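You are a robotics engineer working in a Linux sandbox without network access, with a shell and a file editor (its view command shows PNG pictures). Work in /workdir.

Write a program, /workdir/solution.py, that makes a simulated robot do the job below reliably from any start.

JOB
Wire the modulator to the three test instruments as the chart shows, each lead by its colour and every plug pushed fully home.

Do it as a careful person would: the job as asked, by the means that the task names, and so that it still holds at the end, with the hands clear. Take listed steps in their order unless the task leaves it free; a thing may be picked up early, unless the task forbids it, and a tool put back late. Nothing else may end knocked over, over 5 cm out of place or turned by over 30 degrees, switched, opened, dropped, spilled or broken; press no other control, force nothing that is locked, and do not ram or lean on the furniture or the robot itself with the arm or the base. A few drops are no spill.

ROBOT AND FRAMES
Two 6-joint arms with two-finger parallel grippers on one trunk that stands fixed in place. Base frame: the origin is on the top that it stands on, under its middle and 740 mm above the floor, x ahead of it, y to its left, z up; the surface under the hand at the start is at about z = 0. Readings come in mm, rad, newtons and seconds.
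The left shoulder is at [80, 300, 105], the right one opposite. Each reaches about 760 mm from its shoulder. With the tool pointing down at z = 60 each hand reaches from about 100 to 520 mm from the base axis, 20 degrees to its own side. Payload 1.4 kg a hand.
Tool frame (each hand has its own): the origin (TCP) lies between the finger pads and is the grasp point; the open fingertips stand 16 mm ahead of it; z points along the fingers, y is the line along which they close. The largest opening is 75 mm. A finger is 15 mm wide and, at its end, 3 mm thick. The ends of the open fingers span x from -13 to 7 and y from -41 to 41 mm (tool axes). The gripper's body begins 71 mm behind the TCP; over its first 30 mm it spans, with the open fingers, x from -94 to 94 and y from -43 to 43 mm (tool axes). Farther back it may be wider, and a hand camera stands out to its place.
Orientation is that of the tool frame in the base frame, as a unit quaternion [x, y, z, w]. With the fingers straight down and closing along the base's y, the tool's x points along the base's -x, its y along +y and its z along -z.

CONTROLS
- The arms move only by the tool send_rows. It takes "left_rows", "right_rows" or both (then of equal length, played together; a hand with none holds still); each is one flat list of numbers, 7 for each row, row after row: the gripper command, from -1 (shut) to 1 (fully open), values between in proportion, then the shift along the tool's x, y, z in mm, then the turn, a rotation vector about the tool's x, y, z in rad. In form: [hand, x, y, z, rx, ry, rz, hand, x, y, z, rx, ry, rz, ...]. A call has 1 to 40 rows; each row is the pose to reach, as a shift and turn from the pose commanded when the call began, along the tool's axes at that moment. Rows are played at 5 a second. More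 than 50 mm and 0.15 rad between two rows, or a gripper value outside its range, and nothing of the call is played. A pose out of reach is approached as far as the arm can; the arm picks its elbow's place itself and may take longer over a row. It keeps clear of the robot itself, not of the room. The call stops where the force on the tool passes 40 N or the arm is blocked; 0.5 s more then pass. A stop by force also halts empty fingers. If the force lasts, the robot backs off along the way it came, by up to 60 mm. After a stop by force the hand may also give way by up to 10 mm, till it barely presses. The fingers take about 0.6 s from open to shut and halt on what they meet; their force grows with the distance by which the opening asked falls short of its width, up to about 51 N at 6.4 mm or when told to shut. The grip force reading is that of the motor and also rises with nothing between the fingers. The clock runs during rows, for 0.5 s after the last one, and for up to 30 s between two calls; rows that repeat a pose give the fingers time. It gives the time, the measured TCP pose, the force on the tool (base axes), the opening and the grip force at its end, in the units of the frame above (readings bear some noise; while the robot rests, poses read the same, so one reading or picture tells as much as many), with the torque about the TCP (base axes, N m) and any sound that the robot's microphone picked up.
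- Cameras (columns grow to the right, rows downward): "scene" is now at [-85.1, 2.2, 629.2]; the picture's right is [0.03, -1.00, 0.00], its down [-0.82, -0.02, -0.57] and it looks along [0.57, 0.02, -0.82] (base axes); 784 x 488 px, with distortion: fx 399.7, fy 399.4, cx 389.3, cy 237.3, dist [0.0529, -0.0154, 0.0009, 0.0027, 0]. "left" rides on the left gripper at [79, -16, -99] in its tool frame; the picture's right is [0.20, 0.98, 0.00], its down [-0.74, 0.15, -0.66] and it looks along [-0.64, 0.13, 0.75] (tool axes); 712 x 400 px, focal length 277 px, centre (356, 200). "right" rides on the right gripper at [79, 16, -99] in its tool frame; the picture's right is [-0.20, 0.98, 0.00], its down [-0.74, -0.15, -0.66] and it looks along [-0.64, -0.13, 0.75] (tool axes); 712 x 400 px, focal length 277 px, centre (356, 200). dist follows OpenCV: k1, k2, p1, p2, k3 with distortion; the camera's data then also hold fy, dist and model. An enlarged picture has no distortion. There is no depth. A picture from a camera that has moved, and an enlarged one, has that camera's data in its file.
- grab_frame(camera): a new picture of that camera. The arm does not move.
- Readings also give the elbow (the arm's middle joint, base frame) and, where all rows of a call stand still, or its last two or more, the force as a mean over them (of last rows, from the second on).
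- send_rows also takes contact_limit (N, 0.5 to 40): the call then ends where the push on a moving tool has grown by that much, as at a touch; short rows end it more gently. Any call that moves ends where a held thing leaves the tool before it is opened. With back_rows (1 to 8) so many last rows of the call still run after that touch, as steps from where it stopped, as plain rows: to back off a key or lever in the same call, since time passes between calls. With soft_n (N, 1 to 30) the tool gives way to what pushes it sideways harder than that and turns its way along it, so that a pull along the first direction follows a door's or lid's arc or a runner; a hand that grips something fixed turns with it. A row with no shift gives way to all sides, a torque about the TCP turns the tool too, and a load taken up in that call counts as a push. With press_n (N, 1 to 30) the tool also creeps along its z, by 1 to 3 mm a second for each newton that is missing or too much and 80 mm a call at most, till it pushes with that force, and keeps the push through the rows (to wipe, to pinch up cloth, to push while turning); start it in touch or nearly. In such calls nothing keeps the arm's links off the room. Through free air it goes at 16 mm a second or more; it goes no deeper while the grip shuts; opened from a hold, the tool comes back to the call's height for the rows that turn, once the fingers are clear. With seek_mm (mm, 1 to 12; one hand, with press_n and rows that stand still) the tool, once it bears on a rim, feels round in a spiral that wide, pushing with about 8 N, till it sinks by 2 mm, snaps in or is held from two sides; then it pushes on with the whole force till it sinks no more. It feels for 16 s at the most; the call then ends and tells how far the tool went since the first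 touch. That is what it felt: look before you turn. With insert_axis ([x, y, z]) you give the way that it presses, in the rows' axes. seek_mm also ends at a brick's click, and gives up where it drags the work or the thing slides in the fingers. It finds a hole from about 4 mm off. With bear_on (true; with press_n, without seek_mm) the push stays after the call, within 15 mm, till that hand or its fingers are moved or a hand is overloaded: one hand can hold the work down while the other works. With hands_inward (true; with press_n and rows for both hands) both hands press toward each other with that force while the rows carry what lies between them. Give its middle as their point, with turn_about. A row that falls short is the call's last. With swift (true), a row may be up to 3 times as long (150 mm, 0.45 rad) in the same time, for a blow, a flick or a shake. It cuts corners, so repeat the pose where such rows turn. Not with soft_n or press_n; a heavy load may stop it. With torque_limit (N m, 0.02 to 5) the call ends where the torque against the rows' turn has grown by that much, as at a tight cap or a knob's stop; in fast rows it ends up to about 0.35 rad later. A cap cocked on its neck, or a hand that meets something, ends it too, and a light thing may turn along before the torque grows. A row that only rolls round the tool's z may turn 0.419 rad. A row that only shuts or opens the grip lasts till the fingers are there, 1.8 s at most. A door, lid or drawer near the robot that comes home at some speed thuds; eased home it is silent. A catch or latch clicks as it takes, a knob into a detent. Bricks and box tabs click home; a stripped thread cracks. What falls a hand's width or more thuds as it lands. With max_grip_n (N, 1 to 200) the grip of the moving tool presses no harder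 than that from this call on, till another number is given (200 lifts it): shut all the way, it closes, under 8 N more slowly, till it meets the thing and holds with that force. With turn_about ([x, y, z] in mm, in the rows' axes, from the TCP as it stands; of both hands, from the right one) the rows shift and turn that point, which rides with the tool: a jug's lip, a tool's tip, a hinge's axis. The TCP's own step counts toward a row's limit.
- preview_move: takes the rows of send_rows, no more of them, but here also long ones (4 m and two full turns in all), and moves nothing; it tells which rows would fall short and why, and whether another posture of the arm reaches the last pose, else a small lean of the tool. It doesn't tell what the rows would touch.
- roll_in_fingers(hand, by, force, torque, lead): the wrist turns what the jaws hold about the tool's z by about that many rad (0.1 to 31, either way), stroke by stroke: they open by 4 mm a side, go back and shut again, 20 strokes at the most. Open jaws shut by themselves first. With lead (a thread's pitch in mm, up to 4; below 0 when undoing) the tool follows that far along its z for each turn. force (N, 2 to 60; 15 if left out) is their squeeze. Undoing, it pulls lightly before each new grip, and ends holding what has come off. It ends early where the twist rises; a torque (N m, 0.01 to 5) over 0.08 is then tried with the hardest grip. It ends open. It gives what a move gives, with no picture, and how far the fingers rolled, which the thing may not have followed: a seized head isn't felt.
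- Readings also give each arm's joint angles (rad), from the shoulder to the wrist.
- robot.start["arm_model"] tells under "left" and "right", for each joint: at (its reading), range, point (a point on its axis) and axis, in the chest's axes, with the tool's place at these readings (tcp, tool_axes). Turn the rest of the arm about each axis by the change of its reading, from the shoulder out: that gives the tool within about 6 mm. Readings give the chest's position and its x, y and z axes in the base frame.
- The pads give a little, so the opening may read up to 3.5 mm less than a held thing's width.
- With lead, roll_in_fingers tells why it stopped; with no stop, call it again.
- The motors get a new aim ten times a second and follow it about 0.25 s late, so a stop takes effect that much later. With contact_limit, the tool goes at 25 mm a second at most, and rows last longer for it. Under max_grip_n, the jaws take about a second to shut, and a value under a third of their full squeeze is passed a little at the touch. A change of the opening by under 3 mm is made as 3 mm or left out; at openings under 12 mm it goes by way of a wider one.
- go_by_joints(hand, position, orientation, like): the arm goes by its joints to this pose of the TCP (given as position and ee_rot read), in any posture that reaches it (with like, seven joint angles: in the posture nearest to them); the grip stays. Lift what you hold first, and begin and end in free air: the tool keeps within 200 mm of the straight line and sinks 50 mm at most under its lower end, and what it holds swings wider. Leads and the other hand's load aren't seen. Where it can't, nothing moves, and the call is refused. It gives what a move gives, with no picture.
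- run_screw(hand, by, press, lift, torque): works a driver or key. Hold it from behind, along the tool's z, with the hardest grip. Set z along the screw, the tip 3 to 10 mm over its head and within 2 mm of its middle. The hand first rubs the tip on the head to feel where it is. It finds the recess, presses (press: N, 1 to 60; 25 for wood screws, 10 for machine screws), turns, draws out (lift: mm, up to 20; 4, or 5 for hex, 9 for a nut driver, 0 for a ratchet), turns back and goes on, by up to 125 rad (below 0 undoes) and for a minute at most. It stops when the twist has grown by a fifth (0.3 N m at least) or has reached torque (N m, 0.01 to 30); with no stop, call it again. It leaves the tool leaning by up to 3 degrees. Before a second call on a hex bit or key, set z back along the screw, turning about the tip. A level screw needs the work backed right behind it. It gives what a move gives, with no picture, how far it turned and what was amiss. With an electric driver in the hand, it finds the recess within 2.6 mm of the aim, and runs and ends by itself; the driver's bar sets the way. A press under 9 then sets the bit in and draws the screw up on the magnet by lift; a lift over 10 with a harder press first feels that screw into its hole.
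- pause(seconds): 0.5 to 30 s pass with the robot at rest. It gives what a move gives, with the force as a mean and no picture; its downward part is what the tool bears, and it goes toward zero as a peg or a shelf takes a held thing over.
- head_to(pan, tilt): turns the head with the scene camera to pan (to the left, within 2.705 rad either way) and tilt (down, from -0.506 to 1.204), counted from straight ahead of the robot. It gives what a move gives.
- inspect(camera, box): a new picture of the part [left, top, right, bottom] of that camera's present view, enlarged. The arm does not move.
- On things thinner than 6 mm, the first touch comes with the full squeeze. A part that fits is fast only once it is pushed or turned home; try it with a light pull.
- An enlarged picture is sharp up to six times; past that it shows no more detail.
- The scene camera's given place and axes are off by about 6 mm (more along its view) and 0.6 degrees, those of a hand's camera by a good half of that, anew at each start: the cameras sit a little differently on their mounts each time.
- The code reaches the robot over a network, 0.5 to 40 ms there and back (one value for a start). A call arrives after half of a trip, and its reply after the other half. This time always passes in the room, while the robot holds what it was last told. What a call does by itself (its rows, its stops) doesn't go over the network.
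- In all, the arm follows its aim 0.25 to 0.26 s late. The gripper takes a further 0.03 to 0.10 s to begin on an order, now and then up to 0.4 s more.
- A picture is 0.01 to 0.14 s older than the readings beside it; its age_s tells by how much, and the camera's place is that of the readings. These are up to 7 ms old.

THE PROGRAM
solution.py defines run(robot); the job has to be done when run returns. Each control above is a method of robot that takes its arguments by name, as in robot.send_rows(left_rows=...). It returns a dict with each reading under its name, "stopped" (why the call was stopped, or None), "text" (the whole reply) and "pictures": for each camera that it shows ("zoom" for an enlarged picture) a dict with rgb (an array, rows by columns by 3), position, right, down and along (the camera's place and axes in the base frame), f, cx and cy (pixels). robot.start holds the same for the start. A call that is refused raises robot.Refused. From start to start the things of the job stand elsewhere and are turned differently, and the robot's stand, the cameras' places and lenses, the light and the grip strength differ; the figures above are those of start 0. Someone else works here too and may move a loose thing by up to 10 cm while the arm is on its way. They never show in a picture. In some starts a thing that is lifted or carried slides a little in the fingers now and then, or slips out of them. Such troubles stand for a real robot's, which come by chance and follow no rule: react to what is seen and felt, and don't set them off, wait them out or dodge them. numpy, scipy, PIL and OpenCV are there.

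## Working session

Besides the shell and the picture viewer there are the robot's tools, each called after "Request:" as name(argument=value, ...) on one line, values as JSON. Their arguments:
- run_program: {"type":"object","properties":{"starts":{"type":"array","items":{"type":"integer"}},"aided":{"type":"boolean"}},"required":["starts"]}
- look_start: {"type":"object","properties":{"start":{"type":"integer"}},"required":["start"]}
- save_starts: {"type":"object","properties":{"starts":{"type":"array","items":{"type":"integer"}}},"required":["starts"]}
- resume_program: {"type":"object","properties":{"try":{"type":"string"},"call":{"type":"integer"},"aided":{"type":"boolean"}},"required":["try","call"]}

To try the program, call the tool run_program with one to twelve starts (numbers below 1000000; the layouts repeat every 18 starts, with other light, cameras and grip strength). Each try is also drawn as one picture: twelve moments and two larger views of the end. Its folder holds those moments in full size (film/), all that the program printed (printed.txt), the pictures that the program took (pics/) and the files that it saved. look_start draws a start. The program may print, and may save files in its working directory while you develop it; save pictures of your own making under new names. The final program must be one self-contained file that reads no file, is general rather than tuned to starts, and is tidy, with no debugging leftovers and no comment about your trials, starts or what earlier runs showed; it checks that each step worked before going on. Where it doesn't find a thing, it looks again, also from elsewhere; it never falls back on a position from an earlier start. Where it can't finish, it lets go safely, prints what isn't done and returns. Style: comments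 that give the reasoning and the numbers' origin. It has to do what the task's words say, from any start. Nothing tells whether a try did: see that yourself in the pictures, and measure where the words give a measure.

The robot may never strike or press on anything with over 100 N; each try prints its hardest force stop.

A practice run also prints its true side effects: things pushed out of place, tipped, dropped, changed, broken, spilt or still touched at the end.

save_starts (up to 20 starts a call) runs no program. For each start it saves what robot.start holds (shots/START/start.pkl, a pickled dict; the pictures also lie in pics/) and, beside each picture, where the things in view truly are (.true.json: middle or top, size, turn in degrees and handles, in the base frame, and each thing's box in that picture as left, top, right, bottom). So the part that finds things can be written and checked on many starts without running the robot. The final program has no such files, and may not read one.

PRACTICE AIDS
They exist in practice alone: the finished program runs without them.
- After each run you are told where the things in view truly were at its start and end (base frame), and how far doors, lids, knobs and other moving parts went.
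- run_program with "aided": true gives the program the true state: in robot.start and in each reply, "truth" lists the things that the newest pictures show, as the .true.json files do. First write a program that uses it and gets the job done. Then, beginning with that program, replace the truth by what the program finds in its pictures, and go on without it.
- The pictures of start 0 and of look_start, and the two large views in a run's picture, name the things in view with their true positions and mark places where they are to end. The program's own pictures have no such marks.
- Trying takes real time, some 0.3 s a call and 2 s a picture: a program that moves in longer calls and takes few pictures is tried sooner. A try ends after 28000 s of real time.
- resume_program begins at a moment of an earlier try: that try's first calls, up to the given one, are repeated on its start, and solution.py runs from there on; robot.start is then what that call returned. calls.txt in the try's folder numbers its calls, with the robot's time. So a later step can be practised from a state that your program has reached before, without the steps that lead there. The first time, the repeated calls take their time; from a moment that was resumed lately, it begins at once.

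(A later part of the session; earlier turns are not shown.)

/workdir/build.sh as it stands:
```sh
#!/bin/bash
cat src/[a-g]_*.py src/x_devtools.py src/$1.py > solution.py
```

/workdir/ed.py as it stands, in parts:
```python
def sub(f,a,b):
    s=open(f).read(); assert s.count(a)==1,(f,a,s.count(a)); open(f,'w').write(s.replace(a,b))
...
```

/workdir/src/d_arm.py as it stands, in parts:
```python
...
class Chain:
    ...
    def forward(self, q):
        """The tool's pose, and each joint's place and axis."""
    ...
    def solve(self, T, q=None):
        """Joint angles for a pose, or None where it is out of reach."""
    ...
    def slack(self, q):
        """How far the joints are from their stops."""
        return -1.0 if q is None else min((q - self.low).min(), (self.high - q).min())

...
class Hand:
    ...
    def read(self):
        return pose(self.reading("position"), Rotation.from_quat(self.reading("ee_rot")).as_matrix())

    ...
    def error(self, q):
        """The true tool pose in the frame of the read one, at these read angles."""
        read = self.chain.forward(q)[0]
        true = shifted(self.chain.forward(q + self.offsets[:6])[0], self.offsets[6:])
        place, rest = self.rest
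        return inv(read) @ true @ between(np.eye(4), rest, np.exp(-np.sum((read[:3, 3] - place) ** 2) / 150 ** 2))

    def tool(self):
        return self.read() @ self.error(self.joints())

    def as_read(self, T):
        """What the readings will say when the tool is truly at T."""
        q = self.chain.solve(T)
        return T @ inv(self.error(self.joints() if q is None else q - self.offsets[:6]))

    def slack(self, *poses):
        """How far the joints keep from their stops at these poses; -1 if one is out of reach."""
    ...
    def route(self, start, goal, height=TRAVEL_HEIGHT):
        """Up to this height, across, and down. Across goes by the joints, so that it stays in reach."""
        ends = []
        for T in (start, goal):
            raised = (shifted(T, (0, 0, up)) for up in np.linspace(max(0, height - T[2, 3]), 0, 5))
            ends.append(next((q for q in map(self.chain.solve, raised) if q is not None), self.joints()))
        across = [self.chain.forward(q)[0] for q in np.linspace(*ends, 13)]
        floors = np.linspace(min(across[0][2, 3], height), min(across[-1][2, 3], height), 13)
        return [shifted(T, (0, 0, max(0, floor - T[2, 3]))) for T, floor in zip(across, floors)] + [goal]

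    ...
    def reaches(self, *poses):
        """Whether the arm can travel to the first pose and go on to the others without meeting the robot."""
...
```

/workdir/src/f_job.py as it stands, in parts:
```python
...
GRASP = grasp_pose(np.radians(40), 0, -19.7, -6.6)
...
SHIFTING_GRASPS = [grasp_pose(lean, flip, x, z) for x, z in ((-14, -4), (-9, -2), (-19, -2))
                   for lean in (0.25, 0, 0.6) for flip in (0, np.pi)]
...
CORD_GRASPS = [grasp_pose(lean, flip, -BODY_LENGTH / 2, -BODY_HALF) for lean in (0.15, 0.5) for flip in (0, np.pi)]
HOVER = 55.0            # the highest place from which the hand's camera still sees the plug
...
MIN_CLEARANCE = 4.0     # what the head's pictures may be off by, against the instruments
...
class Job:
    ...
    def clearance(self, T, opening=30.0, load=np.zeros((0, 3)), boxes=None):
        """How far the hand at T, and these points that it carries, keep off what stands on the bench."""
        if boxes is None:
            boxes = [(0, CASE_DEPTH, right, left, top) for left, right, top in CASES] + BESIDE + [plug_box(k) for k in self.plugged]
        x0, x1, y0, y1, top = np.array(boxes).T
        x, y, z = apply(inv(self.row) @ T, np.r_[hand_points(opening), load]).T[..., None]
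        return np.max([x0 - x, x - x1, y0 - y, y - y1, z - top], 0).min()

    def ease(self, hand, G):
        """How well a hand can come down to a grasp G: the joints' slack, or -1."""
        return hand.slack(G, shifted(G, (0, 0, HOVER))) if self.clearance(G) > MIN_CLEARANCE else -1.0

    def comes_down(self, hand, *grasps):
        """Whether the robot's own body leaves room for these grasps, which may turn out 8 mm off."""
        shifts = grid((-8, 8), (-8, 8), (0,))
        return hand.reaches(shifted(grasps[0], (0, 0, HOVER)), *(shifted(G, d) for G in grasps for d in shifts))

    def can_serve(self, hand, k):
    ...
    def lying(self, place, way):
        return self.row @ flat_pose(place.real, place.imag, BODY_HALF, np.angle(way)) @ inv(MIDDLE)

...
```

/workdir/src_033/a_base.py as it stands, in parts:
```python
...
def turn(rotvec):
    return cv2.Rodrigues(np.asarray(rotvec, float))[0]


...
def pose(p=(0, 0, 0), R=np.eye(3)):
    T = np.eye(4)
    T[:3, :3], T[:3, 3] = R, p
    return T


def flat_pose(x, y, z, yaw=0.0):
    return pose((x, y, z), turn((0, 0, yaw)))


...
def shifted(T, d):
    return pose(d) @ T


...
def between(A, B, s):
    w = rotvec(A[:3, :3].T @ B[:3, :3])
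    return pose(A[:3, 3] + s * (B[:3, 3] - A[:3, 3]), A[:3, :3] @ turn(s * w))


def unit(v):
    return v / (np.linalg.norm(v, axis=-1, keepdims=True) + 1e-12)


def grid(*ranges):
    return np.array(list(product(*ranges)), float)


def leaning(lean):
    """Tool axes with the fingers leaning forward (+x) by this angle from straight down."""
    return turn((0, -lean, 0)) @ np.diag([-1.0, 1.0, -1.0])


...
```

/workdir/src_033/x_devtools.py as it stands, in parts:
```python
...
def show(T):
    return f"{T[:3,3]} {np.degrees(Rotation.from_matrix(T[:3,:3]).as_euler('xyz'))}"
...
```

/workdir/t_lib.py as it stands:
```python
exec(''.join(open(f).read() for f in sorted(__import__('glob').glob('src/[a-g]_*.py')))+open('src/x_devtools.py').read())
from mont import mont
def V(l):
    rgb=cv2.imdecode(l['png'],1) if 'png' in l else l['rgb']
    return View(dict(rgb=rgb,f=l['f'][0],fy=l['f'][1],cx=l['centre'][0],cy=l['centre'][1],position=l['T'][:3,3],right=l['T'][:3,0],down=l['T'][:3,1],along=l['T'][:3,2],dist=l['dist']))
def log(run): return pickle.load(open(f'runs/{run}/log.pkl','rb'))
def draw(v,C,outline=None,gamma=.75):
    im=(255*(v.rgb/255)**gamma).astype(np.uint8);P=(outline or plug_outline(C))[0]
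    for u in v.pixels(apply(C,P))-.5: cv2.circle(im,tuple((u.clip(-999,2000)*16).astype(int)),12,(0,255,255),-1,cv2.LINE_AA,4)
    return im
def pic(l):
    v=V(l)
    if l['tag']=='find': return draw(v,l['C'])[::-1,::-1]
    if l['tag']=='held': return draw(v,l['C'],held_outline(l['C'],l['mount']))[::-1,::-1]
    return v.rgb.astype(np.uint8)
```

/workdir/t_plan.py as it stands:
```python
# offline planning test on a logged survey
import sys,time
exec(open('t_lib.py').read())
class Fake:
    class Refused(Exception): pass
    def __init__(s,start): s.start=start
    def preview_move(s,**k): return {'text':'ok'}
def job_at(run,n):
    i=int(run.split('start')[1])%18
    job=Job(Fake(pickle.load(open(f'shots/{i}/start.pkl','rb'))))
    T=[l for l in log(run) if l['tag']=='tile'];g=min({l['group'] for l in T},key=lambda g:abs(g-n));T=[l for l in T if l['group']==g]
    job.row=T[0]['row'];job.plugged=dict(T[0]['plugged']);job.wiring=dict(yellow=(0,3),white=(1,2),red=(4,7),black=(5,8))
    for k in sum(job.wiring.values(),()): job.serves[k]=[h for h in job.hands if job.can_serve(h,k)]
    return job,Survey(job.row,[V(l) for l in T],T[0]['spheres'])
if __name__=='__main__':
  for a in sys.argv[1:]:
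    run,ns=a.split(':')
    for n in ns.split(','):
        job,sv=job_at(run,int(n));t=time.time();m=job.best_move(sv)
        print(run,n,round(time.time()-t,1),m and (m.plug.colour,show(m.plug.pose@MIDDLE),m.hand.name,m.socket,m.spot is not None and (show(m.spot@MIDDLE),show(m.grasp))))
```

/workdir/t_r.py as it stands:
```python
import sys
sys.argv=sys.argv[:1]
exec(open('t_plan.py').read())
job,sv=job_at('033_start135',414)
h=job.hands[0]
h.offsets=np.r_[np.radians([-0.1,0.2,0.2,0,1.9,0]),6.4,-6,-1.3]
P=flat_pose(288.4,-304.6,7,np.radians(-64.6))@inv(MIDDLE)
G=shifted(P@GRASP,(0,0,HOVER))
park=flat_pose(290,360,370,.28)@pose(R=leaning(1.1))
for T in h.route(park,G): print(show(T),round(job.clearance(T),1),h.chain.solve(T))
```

```bash
cd /workdir; cat >> t_r.py <<'E'
print()
A=h.as_read(G);print(show(A),h.slack(G),h.chain.low,h.chain.high)
cmd=pose((281.5,362.8,378),Rotation.from_quat([-0.115,0.834,0.066,0.535]).as_matrix())
for T in h.route(h.as_read(park),A): print(show(T),round(job.clearance(T),1),h.chain.solve(T))
D=pose((340.79,-623.64,-11.03),turn((1.12,.35,.86)))
print(show(h.as_read(park)@D))
q=np.array([1.185, 1.121, 0.328, 0.962, 1.829, -0.023]);T,pts,ax=h.chain.forward(q);print(show(T),pts, job.clearance(T@h.error(q),30), show(T@h.error(q)))
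E
python t_r.py | tail -26; grep -E "^#(41[0-4]) " runs/033_start135/replies.txt | cut -c1-200; grep -n "stops so far: 1" runs/033_start135/replies.txt | head -1 | cut -c1-700
```

```text
[398.9 305.  147.9] [-179.9    5.5 -178.5] 49.3 [-0.   0.3  1.3  1.4  1.6  0. ]
[399.1 297.9 126.4] [-179.7    0.3 -179.7] 28.3 [0.  0.4 1.3 1.4 1.6 0. ]
[ 281.5 -290.2   72.1] [-180.    40.   115.4] 43.7 None

[ 278.8 -284.4   70.7] [-178.2   40.4  115.3] 0.3423032423640857 [-2.6 -1.5  0.  -1.5  0.  -2.1] [3.  2.1 3.1 1.5 3.1 2.1]
[284.  360.  373.2] [-178.1   63.4 -164. ] 169.6 [-0.3 -0.6  1.5  1.1  1.5 -0. ]
[326.6 338.5 376. ] [-177.7   61.5 -170.5] 185.6 [-0.2 -0.4  1.4  1.1  1.5 -0. ]
[368.3 307.1 373.7] [-177.5   59.5 -177. ] 208.0 [-0.  -0.3  1.3  1.1  1.5  0. ]
[406.6 265.8 366.1] [-177.3   57.6  176.4] 221.2 [ 0.1 -0.2  1.2  1.   1.5  0. ]
[438.8 215.1 353.1] [-177.2   55.7  169.8] 232.3 [ 0.2 -0.   1.2  1.   1.5  0. ]
[462.5 156.  334.6] [-177.2   53.8  163.1] 217.4 [0.3 0.1 1.1 1.  1.6 0. ]
[475.5  90.6 310.6] [-177.2   51.8  156.3] 197.2 [0.5 0.3 1.  1.  1.6 0. ]
[476.1  21.  281.5] [-177.3   49.9  149.5] 168.5 [0.6 0.4 0.9 1.  1.6 0. ]
[463.1 -49.8 247.4] [-177.4   48.   142.7] 133.1 [0.7 0.5 0.8 0.9 1.6 0. ]
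[ 436.2 -118.9  208.8] [-177.5   46.1  135.9] 93.6 [0.8 0.7 0.7 0.9 1.6 0. ]
[ 395.7 -183.   166.1] [-177.7   44.2  129. ] 51.4 [1.  0.8 0.6 0.9 1.6 0.1]
[ 342.6 -239.   119.9] [-177.9   42.3  122.2] 5.0 [1.1 1.  0.5 0.9 1.6 0.1]
[ 278.8 -284.3   70.7] [-178.2   40.4  115.3] 45.5 [1.2 1.1 0.5 0.9 1.6 0.1]
[ 278.8 -284.4   70.7] [-178.2   40.4  115.3] 45.4 [1.2 1.1 0.5 0.9 1.6 0.1]
[ 281.  -288.8   83. ] [-178.3   41.   115. ]
[ 332.5 -255.6  105.2] [164.1  41.5 110.4] [[  60.   300.1   64.2]
 [  67.5  281.6  105.1]
 [ 156.9   61.2  219.9]
 [ 245.7 -157.3  309.2]
 [ 275.4 -230.3  280.4]
 [ 281.2 -220.7  228.6]] -6.772266302052358 [ 344.3 -257.8  101.7] [162.2  41.1 110.5]
#410 grab_frame {'camera': 'scene'} :: taken
#411 inspect {'camera': 'scene', 'box': [381, 167, 699, 365]} :: 2.48 times; it has an f, cx and cy of its own
#412 inspect {'camera': 'scene', 'box': [114, 168, 428, 363]} :: 2.52 times; it has an f, cx and cy of its own
#413 head_to {'pan': 0, 'tilt': 0.95} :: t: 364.4 | left_position: [279.4, 363.8, 376.9] | left_ee_rot: [-0.118, 0.834, 0.066, 0.535] | left_contact_force: [0.7, 0.1, -0.7] | left_moment: [0.07, -0.03
#414 grab_frame {'camera': 'scene'} :: taken
327:#327 send_rows {'left_rows': (3, [-1.0, -15.95, -2.18, 2.93, 0.0, -0.06, -0.01])} :: t: 281.2 | left_position: [302.1, 226.5, 49.4] | left_ee_rot: [0.008, 0.96, -0.006, 0.28] | left_contact_force: [-0.6, -0.6, -1.2] | left_moment: [-0.02, 0.13, -0.05] | left_grip_width: 12.9 | left_grasp_force: 52.1 | left_joint angles: [0.36, -0.375, 0.0, 2.484, 0.49, 1.745, 0.293] | stops so far: 1 | stopped in row 3 (left hand): the arm was blocked; the commanded pose is now the measured one
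```

```bash
cd /workdir; cat > t_r2.py <<'E'
import sys
sys.argv=sys.argv[:1]
exec(open('t_plan.py').read())
job,sv=job_at('033_start135',414);job.plugged={}
rng=np.random.default_rng(0)
def dense(route): return [between(a,b,s) for a,b in zip(route,route[1:]) for s in (0,.33,.66)]
bad=[];N=0
while N<1200:
    job.row=flat_pose(rng.choice([350,400,450]),rng.choice([21,-29,-79]),0)
    h=job.hands[rng.integers(2)]
    P=job.lying(complex(rng.uniform(-380,-40),rng.uniform(-480,400)),np.exp(1j*rng.uniform(-np.pi,np.pi)))
    gs=[GRASP]*10+SHIFTING_GRASPS+CORD_GRASPS;g=gs[rng.integers(len(gs))]
    G=P@g
    if job.ease(h,G)<.05: continue
    N+=1
    park=flat_pose(290,h.side*360,370,h.side*.28)@pose(R=leaning(1.1))
    H=shifted(G,(0,0,HOVER))
    r=h.route(park,H);c=min(job.clearance(T) for T in dense(r[:-1]))
    r2=h.route(G,park);c2=min(job.clearance(T) for T in dense(r2))
    if min(c,c2)<14: bad.append((round(c,1),round(c2,1),h.name,job.row[:2,3],show(G),round(r[-2][2,3])))
print(len(bad),N)
for b in sorted(bad,key=lambda b:min(b[:2]))[:30]: print(*b)
E
time python t_r2.py
```

```text
9 1200
-23.3 -23.3 right [350.  21.] [  -2.7 -407.5   19. ] [180.   0. 124.] 130
-8.6 -8.6 right [350. -29.] [  63.2 -488.6   19. ] [180.    0.    4.8] 130
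5.6 5.6 right [400.  21.] [ 156.7 -440.2   20.2] [180.   14.3  16.7] 130
8.1 7.9 right [350. -29.] [ 196.  -458.5   21. ] [-180.     0.  -107.7] 130
11.0 11.0 right [450.  21.] [ 368.8 -405.4   21. ] [180.    0.  -78.1] 130
17.2 11.3 right [400. -29.] [ 349.7 -507.3   17.3] [-180.    28.6 -179.7] 130
18.2 11.8 right [450. -79.] [ 374.5 -424.8   17.1] [-180.   40. -122.] 130
16.3 12.3 right [400. -29.] [ 205.1 -506.1   21. ] [ 180.     0.  -175.3] 130
18.4 12.6 right [450. -29.] [ 397.4 -506.5   17.3] [180.   28.6 178.4] 130
real	1m57.238s
user	1m56.776s
sys	0m0.308s
```

```bash
cd /workdir; python - <<'E'
exec(open('ed.py').read())
sub('src/d_arm.py','''            raised = (shifted(T, (0, 0, up)) for up in np.linspace(max(0, height - T[2, 3]), 0, 5))
''','''            # At the end of its reach the arm has to draw in to rise; near a joint's stop it may rise only in part.
            up, inward = np.array([0, 0, max(0, height - T[2, 3])]), unit((self.chain.points[0] - T[:3, 3]) * (1, 1, 0))
            raised = (shifted(T, d) for d in [up + far * inward for far in (0, 30, 60)] + [up * part for part in (0.75, 0.5, 0.25, 0)])
''')
sub(J,'''        """Whether the robot's own body leaves room for these grasps, which may turn out 8 mm off."""
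        shifts = grid((-8, 8), (-8, 8), (0,))
        return hand.reaches(shifted(grasps[0], (0, 0, HOVER)), *(shifted(G, d) for G in grasps for d in shifts))
''','''        """Whether the way there is free, and the robot's own body leaves room for grasps that may turn out 8 mm off."""
        above, shifts = shifted(grasps[0], (0, 0, HOVER)), grid((-8, 8), (-8, 8), (0,))
        return (min(map(self.clearance, hand.route(hand.tool(), above)[:-1])) > 2 * MIN_CLEARANCE
                and hand.reaches(above, *(shifted(G, d) for G in grasps for d in shifts)))
''')
E
python t_r.py | tail -23 | head -15; sed -i 's/^    if min(c,c2)<14.*/    if min(c,c2)<14 or r[-2][2,3]<125: bad.append((round(c,1),round(c2,1),h.name,job.row[:2,3],show(G),round(r[-2][2,3])))/' t_r2.py; python t_r2.py
```

```text
[ 278.8 -284.4   70.7] [-178.2   40.4  115.3] 0.3423032423640857 [-2.6 -1.5  0.  -1.5  0.  -2.1] [3.  2.1 3.1 1.5 3.1 2.1]
[284.  360.  373.2] [-178.1   63.4 -164. ] 169.6 [-0.3 -0.6  1.5  1.1  1.5 -0. ]
[321.9 337.7 375.5] [-177.7   61.5 -170.5] 186.4 [-0.2 -0.5  1.4  1.1  1.5 -0. ]
[358.6 306.7 373.7] [-177.5   59.5 -177. ] 208.5 [-0.  -0.3  1.4  1.1  1.5  0. ]
[391.7 267.  367.7] [-177.3   57.6  176.4] 220.0 [ 0.1 -0.2  1.3  1.1  1.5  0. ]
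[419.4 219.2 357.5] [-177.2   55.7  169.8] 236.7 [ 0.2 -0.1  1.2  1.   1.5  0. ]
[439.4 164.  343. ] [-177.2   53.8  163.1] 225.8 [0.3 0.1 1.1 1.  1.6 0. ]
[450.  103.2 324.1] [-177.2   51.8  156.3] 210.7 [0.5 0.2 1.  1.  1.6 0. ]
[449.7  38.5 301. ] [-177.3   49.9  149.5] 188.0 [0.6 0.3 1.  1.  1.6 0. ]
[437.5 -27.8 273.9] [-177.4   48.   142.7] 159.6 [0.7 0.4 0.9 1.  1.6 0. ]
[412.8 -93.  242.9] [-177.5   46.1  135.9] 127.7 [0.8 0.6 0.8 1.  1.6 0. ]
[ 375.8 -154.5  208.4] [-177.7   44.2  129. ] 93.6 [1.  0.7 0.7 1.  1.6 0.1]
[ 327.2 -209.7  170.6] [-177.9   42.3  122.2] 55.7 [1.1 0.8 0.6 1.  1.6 0.1]
[ 268.3 -256.2  129.9] [-178.2   40.4  115.3] 62.0 [1.2 0.9 0.6 0.9 1.6 0.1]
79 1200
-23.3 -23.3 right [350.  21.] [  -2.7 -407.5   19. ] [180.   0. 124.] 130
-8.6 -8.6 right [350. -29.] [  63.2 -488.6   19. ] [180.    0.    4.8] 130
5.6 5.6 right [400.  21.] [ 156.7 -440.2   20.2] [180.   14.3  16.7] 130
8.1 7.9 right [350. -29.] [ 196.  -458.5   21. ] [-180.     0.  -107.7] 130
11.0 11.0 right [450.  21.] [ 368.8 -405.4   21. ] [180.    0.  -78.1] 130
17.2 11.3 right [400. -29.] [ 349.7 -507.3   17.3] [-180.    28.6 -179.7] 130
18.2 11.8 right [450. -79.] [ 374.5 -424.8   17.1] [-180.   40. -122.] 130
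16.3 12.3 right [400. -29.] [ 205.1 -506.1   21. ] [ 180.     0.  -175.3] 130
18.4 12.6 right [450. -29.] [ 397.4 -506.5   17.3] [180.   28.6 178.4] 130
16.4 14.7 right [350.  21.] [  69.4 -365.1   21. ] [180.    0.   80.6] 116
26.9 20.8 right [350.  21.] [284.4  66.3  17.1] [180.   40.  149.6] 87
37.4 30.5 right [400. -79.] [245.4  10.1  17.1] [180.   40.  -27.8] 101
31.0 30.8 right [400.  21.] [ 108.5 -388.3   21. ] [-180.     0.  -130.4] 116
36.4 35.8 right [400.  21.] [  59.  -360.7   22.2] [180.   14.3  54.3] 117
43.0 36.2 right [400. -29.] [226.7 -67.8  17.1] [180.   40.  -30.7] 116
44.0 36.7 left [400. -29.] [263.  199.8  17.1] [180.  40.  62.] 116
48.3 47.4 right [450.  21.] [ 127.4 -372.6   16.8] [180.    8.6  45.7] 115
58.4 55.3 right [400. -29.] [  58.4 -417.3   17.1] [180.   40.  160.3] 87
73.9 59.1 left [400. -29.] [267.5 288.8  22.1] [180.   34.4 -88.6] 117
60.9 59.8 left [400. -29.] [ 99.8 324.2  21. ] [180.    0.  141.3] 89
60.6 60.2 left [450. -79.] [113.2 296.3  22.2] [180.   14.3 123.1] 104
64.8 60.7 left [450.  21.] [137.2 394.9  17.1] [180.   40.  157.3] 87
63.3 63.1 left [350.  21.] [ 34.4 385.7  21. ] [-180.     0.  -175.2] 103
67.4 63.2 left [350.  21.] [109.9 357.5  20.2] [180.   14.3 171.3] 116
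68.1 68.7 left [450. -29.] [117.4 334.7  16.8] [180.    8.6 132.8] 101
68.2 68.2 left [400.  21.] [ 87.8 340.2  21. ] [-180.     0.  -135.6] 103
70.0 70.3 right [350.  21.] [ 207.3 -288.7   17.1] [180.   40.  107.2] 101
70.4 70.5 left [450. -29.] [336.6 104.4  20.1] [-180.    34.4 -114. ] 103
72.7 72.8 right [350. -29.] [  55.7 -367.8   16.8] [180.    8.6   3.3] 101
74.8 74.8 right [400. -29.] [  29.2 -342.    22.2] [180.   14.3   2.1] 104
```

```bash
cd /workdir; ./build.sh x_dev; python -c "import ast;ast.parse(open('solution.py').read())"; python t_plan.py 033_start135:414,442 033_start110:49; cat mv.sh brief.sh
```

```text
033_start135 414 2.4 ('yellow', '[ 288.4 -304.6    7. ] [  0.    0.  -64.6]', 'right', None, ('[ 188.  -260.2    7. ] [  0.   0. -72.]', '[-18.    0.   13.2] [180.   14.3 180. ]'))
033_start135 442 2.3 ('yellow', '[ 288.4 -304.6    7. ] [  0.    0.  -65.4]', 'right', None, ('[ 188.  -260.2    7. ] [  0.   0. -90.]', '[-18.    0.   13.2] [180.   14.3 180. ]'))
033_start110 49 2.8 ('red', '[ 359.6 -337.8    7. ] [  0.    0.  -63.8]', 'right', None, ('[ 260.8 -489.5    7. ] [  0.    0.  -93.4]', '[-23.    0.   13.1] [180.   34.4 180. ]'))
#!/bin/bash
# one line per run: the moves
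for r in "$@"; do echo -n "$r: "; grep "^== move\|^The .*: \|^Parking\|^Stopping\|INSERTED False\|SIGHT FAILED\|^While" runs/$r/out.txt | python3 -c "
import sys,re
o=[]
for l in sys.stdin:
    if l.startswith('=='):
        v=[float(x) for x in re.findall(r'-?\d+\.?\d*',l)];w=l.split()
        s=w[1][4:5]+w[2][0]+w[4][0].upper()+f'({v[1]:.0f},{v[2]:.0f},{v[6]:.0f})'
        s+=str(int(v[7])) if re.search(r'-> \d #',l) else f'>({v[7]:.0f},{v[8]:.0f},{v[12]:.0f})'
        o.append(s+'#'+re.search(r'# (\d+)',l)[1])
    else: o.append('!'+' '.join(l.split())[:60 if l[0]!=' ' else 14]+'!')
print(*o)"; done
#!/bin/bash
# short log of a run: moves, failures, odd measures
for r in "$@"; do echo "##### $r"; grep -v "^     \(sight\|push \|open\|INSERTED True\|pushed True\)\|^mount\|^seats\|^chart\|^serves\|lead is in\|^END\|^  cpu [0-2]\.\|   held" runs/$r/out.txt | python3 -c "
import sys,re
last=''
for l in sys.stdin:
    l=re.sub(r' +',' ',l.strip()).replace('[ ','[').replace('. ',' ').replace('.]',']').replace(' ]',']')
    if l.startswith('find'):
        if float(l.split(']')[2].split()[0])>.6: continue
    if l.startswith('measured') and l.endswith('True'):
        v=[abs(float(x)) for x in re.findall(r'-?\d+\.?\d*',l)]
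        if max(v[:3])<4.5 and max(v[3:])<5: continue
    if l.startswith('picked'):
        v=[abs(float(x)) for x in re.findall(r'-?\d+\.?\d*',l)]
        if max(v[:3])<12 and 12.4<v[6]<13.3 and max(v[7:])<8: continue
    if l.startswith('loose'):
        it=l.split('#')[0];items=re.findall(r'\w\[.*?\]/\S+',it)
        def key(i): 
            v=[float(x) for x in re.findall(r'-?\d+\.?\d*',i)];return i[0],v
        old=[key(i) for i in last] if last else []
        new=[i for i in items if not any(o[0]==i[0] and max(abs(a-b) for a,b in zip(o[1][:3],key(i)[1][:3]))<6 for o in old)]
        last=items
        if not new: continue
        l=f'loose({len(items)}) '+' '.join(new)+' #'+l.split('#')[1]
    l=re.sub(r'\[0 0 (-?[\d.]+)\]',r'\1°',l);l=l.replace(' 7]',']').replace('== move','==')
    print(l[:170])
"; done
```

Request:
run_program(starts=[120,135,101,102,106,119,128,129,136,138,139,103])

```text
start 120: the program ran to its end; ended at 795 s after 775 calls; force stops 0; side effects: none; picture: runs/034_start120/film.png
truly, at the start (base frame, mm): yellow lead middle [263.0, -165.0, 3.0]; yellow plug middle [301.0, 67.0, 7.0], turned -25.0 degrees; yellow plug middle [262.0, -400.0, 7.0], turned -165.0 degrees; white lead middle [142.0, -189.0, 3.0]; white plug middle [112.0, 44.0, 7.0], turned -8.0 degrees; red lead middle [208.0, -2.0, 3.0]; red plug middle [178.0, 229.0, 7.0], turned -7.0 degrees; red plug middle [285.0, -221.0, 7.0], turned -142.0 degrees; black lead middle [133.0, -36.0, 3.0]; black plug middle [126.0, 196.0, 7.0], turned -14.0 degrees; black plug middle [177.0, -264.0, 7.0], turned -154.0 degrees; reject tray middle [295.0, 365.0, 14.0], turned -90.0 degrees; wiring chart middle [545.0, -94.0, 133.0], turned -90.0 degrees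; red thumb nut middle [228.0, 492.0, 110.0], turned -90.0 degrees; spacer sleeve middle [228.0, 492.0, 85.0], turned -90.0 degrees; charger leaflet middle [534.0, 550.0, 133.0], turned -90.0 degrees
truly, at the end (base frame, mm): yellow lead middle [217.0, 94.0, 23.0]; yellow plug middle [338.0, 3.0, 40.0], turned -90.0 degrees; yellow plug middle [338.0, 182.0, 40.0], turned -90.0 degrees; white lead middle [225.0, 89.0, 18.0]; white plug middle [338.0, 45.0, 40.0], turned -90.0 degrees; white plug middle [338.0, 126.0, 40.0], turned -90.0 degrees; red lead middle [217.0, -123.0, 19.0]; red plug middle [336.0, -39.0, 40.0], turned -90.0 degrees; red plug middle [336.0, -203.0, 40.0], turned -90.0 degrees; black lead middle [220.0, -184.0, 18.0]; black plug middle [336.0, -81.0, 40.0], turned -90.0 degrees; black plug middle [336.0, -284.0, 40.0], turned -90.0 degrees; red thumb nut middle [228.0, 492.0, 110.0], turned -90.0 degrees; spacer sleeve middle [228.0, 492.0, 85.0], turned -90.0 degrees; slotted guard middle [228.0, 550.0, 95.0], turned -90.0 degrees; regulator board middle [228.0, 550.0, 79.0], turned -90.0 degrees
8 0

start 135: the program ran to its end; ended at 747 s after 782 calls; force stops 0; side effects: none; picture: runs/034_start135/film.png
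truly, at the start (base frame, mm): yellow lead middle [261.0, -61.0, 3.0]; yellow plug middle [304.0, 167.0, 7.0], turned -32.0 degrees; yellow plug middle [281.0, -295.0, 7.0], turned -160.0 degrees; white lead middle [99.0, 85.0, 4.0]; white plug middle [154.0, 313.0, 7.0], turned -26.0 degrees; white plug middle [95.0, -146.0, 7.0], turned -158.0 degrees; red lead middle [254.0, 65.0, 4.0]; red plug middle [294.0, 293.0, 7.0], turned -22.0 degrees; red plug middle [242.0, -162.0, 7.0], turned -159.0 degrees; black lead middle [117.0, -3.0, 3.0]; black plug middle [-19.0, 138.0, 10.0], turned -77.0 degrees; black plug middle [174.0, -225.0, 8.0], turned -72.0 degrees; reject tray middle [295.0, 465.0, 14.0], turned -90.0 degrees; wiring chart middle [550.0, -52.0, 133.0], turned -89.0 degrees; new capacitor middle [180.0, 500.0, 29.0], turned -90.0 degrees; capacitor holder middle [180.0, 500.0, 6.0], turned -90.0 degrees
truly, at the end (base frame, mm): yellow lead middle [264.0, 141.0, 23.0]; yellow plug middle [338.0, 103.0, 40.0], turned -90.0 degrees; yellow plug middle [338.0, 282.0, 40.0], turned -90.0 degrees; white lead middle [241.0, 129.0, 21.0]; white plug middle [338.0, 226.0, 40.0], turned 26.0 degrees; white plug middle [338.0, 145.0, 40.0], turned -89.0 degrees; red lead middle [276.0, 27.0, 34.0]; red plug middle [336.0, 61.0, 40.0], turned 90.0 degrees; red plug middle [336.0, -103.0, 40.0], turned 90.0 degrees; black lead middle [309.0, -38.0, 22.0]; black plug middle [336.0, 19.0, 40.0], turned 90.0 degrees; black plug middle [336.0, -184.0, 40.0], turned 90.0 degrees; red thumb nut middle [228.0, 592.0, 110.0], turned -90.0 degrees; spacer sleeve middle [228.0, 592.0, 85.0], turned -90.0 degrees; reject tray middle [295.0, 465.0, 14.0], turned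 -90.0 degrees; new capacitor middle [180.0, 500.0, 29.0], turned -90.0 degrees
8 0

start 101: the program ran to its end; ended at 568 s after 568 calls; force stops 0; side effects: none; picture: runs/034_start101/film.png
truly, at the start (base frame, mm): yellow lead middle [275.0, 87.0, 3.0]; yellow plug middle [346.0, 311.0, 7.0], turned -33.0 degrees; yellow plug middle [241.0, -146.0, 7.0], turned -173.0 degrees; white lead middle [136.0, 30.0, 3.0]; white plug middle [137.0, 265.0, 7.0], turned -15.0 degrees; white plug middle [174.0, -202.0, 7.0], turned -156.0 degrees; red lead middle [347.0, -79.0, 3.0]; red plug middle [366.0, 153.0, 7.0], turned -20.0 degrees; red plug middle [364.0, -311.0, 7.0], turned -160.0 degrees; black lead middle [205.0, 18.0, 3.0]; black plug middle [225.0, 250.0, 7.0], turned -20.0 degrees; black plug middle [222.0, -214.0, 7.0], turned -161.0 degrees; reject tray middle [345.0, 415.0, 14.0], turned -90.0 degrees; red thumb nut middle [278.0, 542.0, 110.0], turned -90.0 degrees; slotted guard middle [278.0, 600.0, 95.0], turned -90.0 degrees; charger middle [310.0, 600.0, 56.0], turned -90.0 degrees
truly, at the end (base frame, mm): yellow lead middle [268.0, 139.0, 17.0]; yellow plug middle [388.0, 232.0, 40.0], turned -90.0 degrees; yellow plug middle [388.0, 53.0, 40.0], turned -90.0 degrees; white lead middle [263.0, 138.0, 19.0]; white plug middle [388.0, 176.0, 40.0], turned -90.0 degrees; white plug middle [388.0, 95.0, 40.0], turned -90.0 degrees; red lead middle [269.0, -86.0, 18.0]; red plug middle [386.0, 11.0, 40.0], turned -90.0 degrees; red plug middle [386.0, -153.0, 40.0], turned -90.0 degrees; black lead middle [270.0, -134.0, 20.0]; black plug middle [386.0, -31.0, 40.0], turned -90.0 degrees; black plug middle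 [386.0, -234.0, 40.0], turned -90.0 degrees; red thumb nut middle [278.0, 542.0, 110.0], turned -90.0 degrees; spacer sleeve middle [278.0, 542.0, 85.0], turned -90.0 degrees; new capacitor middle [230.0, 450.0, 29.0], turned -90.0 degrees; slotted guard middle [278.0, 600.0, 95.0], turned -90.0 degrees
8 0

start 102: the program ran to its end; ended at 844 s after 800 calls; force stops 1, the hardest at 41 N; side effects: none; picture: runs/034_start102/film.png
truly, at the start (base frame, mm): yellow lead middle [263.0, -165.0, 3.0]; yellow plug middle [301.0, 67.0, 7.0], turned -25.0 degrees; yellow plug middle [262.0, -400.0, 7.0], turned -165.0 degrees; white lead middle [142.0, -189.0, 3.0]; white plug middle [112.0, 44.0, 7.0], turned -8.0 degrees; red lead middle [208.0, -2.0, 3.0]; red plug middle [178.0, 229.0, 7.0], turned -7.0 degrees; red plug middle [285.0, -221.0, 7.0], turned -142.0 degrees; black lead middle [133.0, -36.0, 3.0]; black plug middle [126.0, 196.0, 7.0], turned -14.0 degrees; black plug middle [177.0, -264.0, 7.0], turned -154.0 degrees; reject tray middle [295.0, 365.0, 14.0], turned -90.0 degrees; wiring chart middle [545.0, -94.0, 133.0], turned -90.0 degrees; red thumb nut middle [228.0, 492.0, 110.0], turned -90.0 degrees; spacer sleeve middle [228.0, 492.0, 85.0], turned -90.0 degrees; charger leaflet middle [534.0, 550.0, 133.0], turned -90.0 degrees
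truly, at the end (base frame, mm): yellow lead middle [248.0, 127.0, 21.0]; yellow plug middle [338.0, 3.0, 40.0], turned -91.0 degrees; yellow plug middle [338.0, 182.0, 40.0], turned -90.0 degrees; white lead middle [218.0, 100.0, 21.0]; white plug middle [338.0, 45.0, 40.0], turned -90.0 degrees; white plug middle [338.0, 126.0, 40.0], turned 90.0 degrees; red lead middle [216.0, -122.0, 19.0]; red plug middle [336.0, -39.0, 40.0], turned -90.0 degrees; red plug middle [336.0, -203.0, 40.0], turned -90.0 degrees; black lead middle [220.0, -185.0, 19.0]; black plug middle [336.0, -81.0, 40.0], turned -90.0 degrees; black plug middle [334.0, -284.0, 40.0], turned -90.0 degrees; red thumb nut middle [228.0, 492.0, 110.0], turned -90.0 degrees; spacer sleeve middle [228.0, 492.0, 85.0], turned -90.0 degrees; slotted guard middle [228.0, 550.0, 95.0], turned -90.0 degrees; new capacitor middle [180.0, 400.0, 29.0], turned -90.0 degrees
8 1

start 106: the program ran to its end; ended at 564 s after 497 calls; force stops 0; side effects: none; picture: runs/034_start106/film.png
truly, at the start (base frame, mm): yellow lead middle [271.0, 6.0, 4.0]; yellow plug middle [238.0, 236.0, 8.0], turned -100.0 degrees; yellow plug middle [265.0, -220.0, 8.0], turned -111.0 degrees; white lead middle [235.0, 1.0, 4.0]; white plug middle [310.0, 223.0, 7.0], turned -32.0 degrees; white plug middle [189.0, -229.0, 7.0], turned -176.0 degrees; red lead middle [330.0, -138.0, 3.0]; red plug middle [388.0, 87.0, 7.0], turned -30.0 degrees; red plug middle [308.0, -370.0, 7.0], turned -171.0 degrees; black lead middle [236.0, -77.0, 3.0]; black plug middle [249.0, 145.0, 7.0], turned -35.0 degrees; black plug middle [261.0, -306.0, 7.0], turned -159.0 degrees; reject tray middle [395.0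, 365.0, 14.0], turned -90.0 degrees; new capacitor middle [280.0, 400.0, 29.0], turned -90.0 degrees; capacitor holder middle [280.0, 400.0, 6.0], turned -90.0 degrees; spacer sleeve middle [328.0, 492.0, 85.0], turned -90.0 degrees
truly, at the end (base frame, mm): yellow lead middle [326.0, 81.0, 34.0]; yellow plug middle [438.0, 3.0, 40.0], turned 123.0 degrees; yellow plug middle [438.0, 182.0, 40.0], turned 89.0 degrees; white lead middle [333.0, 41.0, 20.0]; white plug middle [438.0, 126.0, 40.0], turned -90.0 degrees; white plug middle [438.0, 45.0, 40.0], turned -89.0 degrees; red lead middle [316.0, -121.0, 19.0]; red plug middle [436.0, -39.0, 40.0], turned -90.0 degrees; red plug middle [436.0, -203.0, 40.0], turned -90.0 degrees; black lead middle [321.0, -185.0, 18.0]; black plug middle [436.0, -81.0, 40.0], turned -90.0 degrees; black plug middle [436.0, -284.0, 40.0], turned -90.0 degrees; red thumb nut middle [328.0, 492.0, 110.0], turned -90.0 degrees; spacer sleeve middle [328.0, 492.0, 85.0], turned -90.0 degrees; slotted guard middle [328.0, 550.0, 95.0], turned -90.0 degrees; new capacitor middle [280.0, 400.0, 29.0], turned -90.0 degrees
8 0

start 119: the program ran to its end; ended at 593 s after 532 calls; force stops 0; side effects: none; picture: runs/034_start119/film.png
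truly, at the start (base frame, mm): yellow lead middle [275.0, 87.0, 3.0]; yellow plug middle [346.0, 311.0, 7.0], turned -33.0 degrees; yellow plug middle [241.0, -146.0, 7.0], turned -173.0 degrees; white lead middle [136.0, 30.0, 3.0]; white plug middle [137.0, 265.0, 7.0], turned -15.0 degrees; white plug middle [174.0, -202.0, 7.0], turned -156.0 degrees; red lead middle [347.0, -79.0, 3.0]; red plug middle [366.0, 153.0, 7.0], turned -20.0 degrees; red plug middle [364.0, -311.0, 7.0], turned -160.0 degrees; black lead middle [205.0, 18.0, 3.0]; black plug middle [225.0, 250.0, 7.0], turned -20.0 degrees; black plug middle [222.0, -214.0, 7.0], turned -161.0 degrees; reject tray middle [345.0, 415.0, 14.0], turned -90.0 degrees; red thumb nut middle [278.0, 542.0, 110.0], turned -90.0 degrees; slotted guard middle [278.0, 600.0, 95.0], turned -90.0 degrees; charger middle [310.0, 600.0, 56.0], turned -90.0 degrees
truly, at the end (base frame, mm): yellow lead middle [273.0, 136.0, 16.0]; yellow plug middle [388.0, 232.0, 40.0], turned -90.0 degrees; yellow plug middle [388.0, 53.0, 40.0], turned -90.0 degrees; white lead middle [269.0, 141.0, 20.0]; white plug middle [388.0, 95.0, 40.0], turned -90.0 degrees; white plug middle [388.0, 176.0, 40.0], turned -90.0 degrees; red lead middle [266.0, -71.0, 19.0]; red plug middle [386.0, 11.0, 40.0], turned -90.0 degrees; red plug middle [386.0, -153.0, 40.0], turned -91.0 degrees; black lead middle [271.0, -135.0, 19.0]; black plug middle [386.0, -31.0, 40.0], turned -90.0 degrees; black plug middle [386.0, -234.0, 40.0], turned -90.0 degrees; red thumb nut middle [278.0, 542.0, 110.0], turned -90.0 degrees; spacer sleeve middle [278.0, 542.0, 85.0], turned -90.0 degrees; new capacitor middle [230.0, 450.0, 29.0], turned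 -90.0 degrees; slotted guard middle [278.0, 600.0, 95.0], turned -90.0 degrees
8 0

start 128: the program ran to its end; ended at 676 s after 589 calls; force stops 0; side effects: none; picture: runs/034_start128/film.png
truly, at the start (base frame, mm): yellow lead middle [255.0, -18.0, 4.0]; yellow plug middle [275.0, 216.0, 7.0], turned -17.0 degrees; yellow plug middle [276.0, -251.0, 7.0], turned -160.0 degrees; white lead middle [141.0, -33.0, 3.0]; white plug middle [173.0, 200.0, 7.0], turned -23.0 degrees; white plug middle [148.0, -268.0, 7.0], turned -163.0 degrees; red lead middle [309.0, -96.0, 3.0]; red plug middle [305.0, 137.0, 7.0], turned -14.0 degrees; red plug middle [350.0, -325.0, 7.0], turned -155.0 degrees; black lead middle [253.0, 13.0, 3.0]; black plug middle [220.0, 239.0, 7.0], turned -15.0 degrees; black plug middle [334.0, -206.0, 7.0], turned -148.0 degrees; reject tray middle [345.0, 415.0, 14.0], turned -90.0 degrees; spacer sleeve middle [278.0, 542.0, 85.0], turned -90.0 degrees; charger middle [310.0, 600.0, 56.0], turned -90.0 degrees; regulator board middle [278.0, 600.0, 79.0], turned -90.0 degrees
truly, at the end (base frame, mm): yellow lead middle [324.0, 87.0, 36.0]; yellow plug middle [388.0, 53.0, 40.0], turned -90.0 degrees; yellow plug middle [388.0, 231.0, 40.0], turned -89.0 degrees; white lead middle [294.0, 85.0, 25.0]; white plug middle [388.0, 95.0, 40.0], turned -90.0 degrees; white plug middle [388.0, 176.0, 40.0], turned -90.0 degrees; red lead middle [267.0, -74.0, 18.0]; red plug middle [386.0, 11.0, 40.0], turned -90.0 degrees; red plug middle [386.0, -153.0, 40.0], turned -90.0 degrees; black lead middle [332.0, -98.0, 21.0]; black plug middle [386.0, -31.0, 41.0], turned -82.0 degrees; black plug middle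 [386.0, -234.0, 40.0], turned -90.0 degrees; red thumb nut middle [278.0, 542.0, 110.0], turned -90.0 degrees; spacer sleeve middle [278.0, 542.0, 85.0], turned -90.0 degrees; new capacitor middle [230.0, 450.0, 29.0], turned -90.0 degrees; slotted guard middle [278.0, 600.0, 95.0], turned -90.0 degrees
8 0

start 129: the program ran to its end; ended at 612 s after 565 calls; force stops 0; side effects: none; picture: runs/034_start129/film.png
truly, at the start (base frame, mm): yellow lead middle [386.0, -128.0, 3.0]; yellow plug middle [406.0, 106.0, 7.0], turned -20.0 degrees; yellow plug middle [404.0, -363.0, 7.0], turned -160.0 degrees; white lead middle [348.0, 10.0, 4.0]; white plug middle [325.0, 244.0, 7.0], turned -6.0 degrees; white plug middle [405.0, -219.0, 7.0], turned -152.0 degrees; red lead middle [364.0, -53.0, 4.0]; red plug middle [372.0, 178.0, 7.0], turned -11.0 degrees; red plug middle [394.0, -271.0, 9.0], turned -138.0 degrees; black lead middle [234.0, -63.0, 3.0]; black plug middle [244.0, 169.0, 7.0], turned -18.0 degrees; black plug middle [261.0, -294.0, 7.0], turned -158.0 degrees; reject tray middle [395.0, 365.0, 14.0], turned -90.0 degrees; new capacitor middle [280.0, 400.0, 29.0], turned -90.0 degrees; capacitor holder middle [280.0, 400.0, 6.0], turned -90.0 degrees; spacer sleeve middle [328.0, 492.0, 85.0], turned -90.0 degrees
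truly, at the end (base frame, mm): yellow lead middle [318.0, 88.0, 20.0]; yellow plug middle [438.0, 3.0, 40.0], turned -90.0 degrees; yellow plug middle [438.0, 182.0, 40.0], turned -90.0 degrees; white lead middle [319.0, 77.0, 23.0]; white plug middle [438.0, 126.0, 40.0], turned -109.0 degrees; white plug middle [438.0, 45.0, 40.0], turned -90.0 degrees; red lead middle [317.0, -121.0, 19.0]; red plug middle [436.0, -39.0, 40.0], turned -90.0 degrees; red plug middle [436.0, -203.0, 40.0], turned -90.0 degrees; black lead middle [321.0, -185.0, 18.0]; black plug middle [436.0, -81.0, 40.0], turned -90.0 degrees; black plug middle [436.0, -284.0, 40.0], turned -90.0 degrees; red thumb nut middle [328.0, 492.0, 110.0], turned -90.0 degrees; spacer sleeve middle [328.0, 492.0, 85.0], turned -90.0 degrees; slotted guard middle [328.0, 550.0, 95.0], turned -90.0 degrees; new capacitor middle [280.0, 400.0, 29.0], turned -90.0 degrees
8 0

start 136: the program ran to its end; ended at 684 s after 678 calls; force stops 0; side effects: none; picture: runs/034_start136/film.png
truly, at the start (base frame, mm): yellow lead middle [213.0, 94.0, 3.0]; yellow plug middle [269.0, 322.0, 7.0], turned -29.0 degrees; yellow plug middle [194.0, -140.0, 7.0], turned -169.0 degrees; white lead middle [118.0, 14.0, 3.0]; white plug middle [132.0, 249.0, 7.0], turned -19.0 degrees; white plug middle [142.0, -219.0, 7.0], turned -159.0 degrees; red lead middle [230.0, -46.0, 3.0]; red plug middle [257.0, 186.0, 7.0], turned -22.0 degrees; red plug middle [239.0, -278.0, 7.0], turned -162.0 degrees; black lead middle [166.0, 9.0, 3.0]; black plug middle [176.0, 241.0, 7.0], turned -18.0 degrees; black plug middle [193.0, -222.0, 7.0], turned -158.0 degrees; reject tray middle [295.0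, 465.0, 14.0], turned -90.0 degrees; wiring chart middle [558.0, 39.0, 133.0], turned -90.0 degrees; new capacitor middle [180.0, 500.0, 29.0], turned -90.0 degrees; capacitor holder middle [180.0, 500.0, 6.0], turned -90.0 degrees
truly, at the end (base frame, mm): yellow lead middle [231.0, 162.0, 18.0]; yellow plug middle [338.0, 282.0, 40.0], turned -90.0 degrees; yellow plug middle [338.0, 103.0, 40.0], turned -90.0 degrees; white lead middle [216.0, 178.0, 23.0]; white plug middle [337.0, 226.0, 40.0], turned 90.0 degrees; white plug middle [338.0, 145.0, 40.0], turned 90.0 degrees; red lead middle [219.0, -27.0, 18.0]; red plug middle [336.0, -103.0, 40.0], turned -90.0 degrees; red plug middle [336.0, 61.0, 40.0], turned -90.0 degrees; black lead middle [283.0, -71.0, 18.0]; black plug middle [336.0, 19.0, 40.0], turned -90.0 degrees; black plug middle [336.0, -184.0, 40.0], turned -90.0 degrees; red thumb nut middle [228.0, 592.0, 110.0], turned -90.0 degrees; spacer sleeve middle [228.0, 592.0, 85.0], turned -90.0 degrees; reject tray middle [295.0, 465.0, 14.0], turned -90.0 degrees; new capacitor middle [180.0, 500.0, 29.0], turned -90.0 degrees
8 0

start 138: the program ran to its end; ended at 698 s after 626 calls; force stops 1, the hardest at 40 N; side effects: none; picture: runs/034_start138/film.png
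truly, at the start (base frame, mm): yellow lead middle [263.0, -165.0, 3.0]; yellow plug middle [301.0, 67.0, 7.0], turned -25.0 degrees; yellow plug middle [262.0, -400.0, 7.0], turned -165.0 degrees; white lead middle [142.0, -189.0, 3.0]; white plug middle [112.0, 44.0, 7.0], turned -8.0 degrees; red lead middle [208.0, -2.0, 3.0]; red plug middle [178.0, 229.0, 7.0], turned -7.0 degrees; red plug middle [285.0, -221.0, 7.0], turned -142.0 degrees; black lead middle [133.0, -36.0, 3.0]; black plug middle [126.0, 196.0, 7.0], turned -14.0 degrees; black plug middle [177.0, -264.0, 7.0], turned -154.0 degrees; reject tray middle [295.0, 365.0, 14.0], turned -90.0 degrees; wiring chart middle [545.0, -94.0, 133.0], turned -90.0 degrees; red thumb nut middle [228.0, 492.0, 110.0], turned -90.0 degrees; spacer sleeve middle [228.0, 492.0, 85.0], turned -90.0 degrees; charger leaflet middle [534.0, 550.0, 133.0], turned -90.0 degrees
truly, at the end (base frame, mm): yellow lead middle [243.0, 51.0, 32.0]; yellow plug middle [338.0, 3.0, 40.0], turned -91.0 degrees; yellow plug middle [338.0, 182.0, 40.0], turned -89.0 degrees; white lead middle [224.0, 89.0, 20.0]; white plug middle [338.0, 45.0, 40.0], turned -90.0 degrees; white plug middle [338.0, 126.0, 40.0], turned -90.0 degrees; red lead middle [218.0, -133.0, 19.0]; red plug middle [336.0, -39.0, 40.0], turned -90.0 degrees; red plug middle [336.0, -203.0, 40.0], turned -90.0 degrees; black lead middle [223.0, -165.0, 19.0]; black plug middle [336.0, -81.0, 40.0], turned -90.0 degrees; black plug middle [335.0, -283.0, 40.0], turned -94.0 degrees; red thumb nut middle [228.0, 492.0, 110.0], turned -90.0 degrees; spacer sleeve middle [228.0, 492.0, 85.0], turned -90.0 degrees; slotted guard middle [228.0, 550.0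, 95.0], turned -90.0 degrees; regulator board middle [228.0, 550.0, 79.0], turned -90.0 degrees
8 1

start 139: the program ran to its end; ended at 596 s after 585 calls; force stops 0; side effects: none; picture: runs/034_start139/film.png
truly, at the start (base frame, mm): yellow lead middle [364.0, 96.0, 3.0]; yellow plug middle [363.0, 331.0, 7.0], turned -15.0 degrees; yellow plug middle [403.0, -136.0, 7.0], turned -155.0 degrees; white lead middle [198.0, 28.0, 3.0]; white plug middle [223.0, 262.0, 7.0], turned -21.0 degrees; white plug middle [211.0, -207.0, 7.0], turned -162.0 degrees; red lead middle [338.0, 21.0, 3.0]; red plug middle [362.0, 252.0, 7.0], turned -22.0 degrees; red plug middle [351.0, -212.0, 7.0], turned -162.0 degrees; black lead middle [247.0, 124.0, 3.0]; black plug middle [278.0, 355.0, 7.0], turned -23.0 degrees; black plug middle [252.0, -108.0, 7.0], turned -163.0 degrees; reject tray middle [395.0, 465.0, 14.0], turned -90.0 degrees; new capacitor middle [280.0, 500.0, 29.0], turned -90.0 degrees; capacitor holder middle [280.0, 500.0, 6.0], turned -90.0 degrees; red thumb nut middle [328.0, 592.0, 110.0], turned -90.0 degrees
truly, at the end (base frame, mm): yellow lead middle [358.0, 147.0, 16.0]; yellow plug middle [438.0, 282.0, 40.0], turned -90.0 degrees; yellow plug middle [438.0, 103.0, 40.0], turned -91.0 degrees; white lead middle [313.0, 190.0, 19.0]; white plug middle [438.0, 226.0, 40.0], turned -90.0 degrees; white plug middle [438.0, 145.0, 40.0], turned -90.0 degrees; red lead middle [319.0, -5.0, 25.0]; red plug middle [436.0, -103.0, 40.0], turned -90.0 degrees; red plug middle [436.0, 61.0, 40.0], turned -90.0 degrees; black lead middle [325.0, -87.0, 18.0]; black plug middle [436.0, 19.0, 40.0], turned -90.0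 degrees; black plug middle [436.0, -184.0, 40.0], turned -90.0 degrees; red thumb nut middle [328.0, 592.0, 110.0], turned -90.0 degrees; new capacitor middle [280.0, 500.0, 29.0], turned -90.0 degrees; spacer sleeve middle [328.0, 592.0, 85.0], turned -90.0 degrees; capacitor holder middle [280.0, 500.0, 6.0], turned -90.0 degrees
8 0

start 103: the program ran to its end; ended at 690 s after 712 calls; force stops 0; side effects: none; picture: runs/034_start103/film.png
truly, at the start (base frame, mm): yellow lead middle [364.0, 96.0, 3.0]; yellow plug middle [363.0, 331.0, 7.0], turned -15.0 degrees; yellow plug middle [403.0, -136.0, 7.0], turned -155.0 degrees; white lead middle [198.0, 28.0, 3.0]; white plug middle [223.0, 262.0, 7.0], turned -21.0 degrees; white plug middle [211.0, -207.0, 7.0], turned -162.0 degrees; red lead middle [338.0, 21.0, 3.0]; red plug middle [362.0, 252.0, 7.0], turned -22.0 degrees; red plug middle [351.0, -212.0, 7.0], turned -162.0 degrees; black lead middle [247.0, 124.0, 3.0]; black plug middle [278.0, 355.0, 7.0], turned -23.0 degrees; black plug middle [252.0, -108.0, 7.0], turned -163.0 degrees; reject tray middle [395.0, 465.0, 14.0], turned -90.0 degrees; new capacitor middle [280.0, 500.0, 29.0], turned -90.0 degrees; capacitor holder middle [280.0, 500.0, 6.0], turned -90.0 degrees; red thumb nut middle [328.0, 592.0, 110.0], turned -90.0 degrees
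truly, at the end (base frame, mm): yellow lead middle [342.0, 154.0, 14.0]; yellow plug middle [438.0, 282.0, 40.0], turned -90.0 degrees; yellow plug middle [438.0, 103.0, 40.0], turned -90.0 degrees; white lead middle [313.0, 188.0, 19.0]; white plug middle [437.0, 226.0, 40.0], turned -90.0 degrees; white plug middle [438.0, 145.0, 40.0], turned -90.0 degrees; red lead middle [321.0, -41.0, 24.0]; red plug middle [436.0, 61.0, 40.0], turned -90.0 degrees; red plug middle [436.0, -103.0, 40.0], turned -90.0 degrees; black lead middle [320.0, -88.0, 20.0]; black plug middle [436.0, 19.0, 40.0], turned -90.0 degrees; black plug middle [436.0, -184.0, 40.0], turned -90.0 degrees; red thumb nut middle [328.0, 592.0, 110.0], turned -90.0 degrees; new capacitor middle [280.0, 500.0, 29.0], turned -90.0 degrees; spacer sleeve middle [328.0, 592.0, 85.0], turned -90.0 degrees; capacitor holder middle [280.0, 500.0, 6.0], turned -90.0 degrees
8 0
```

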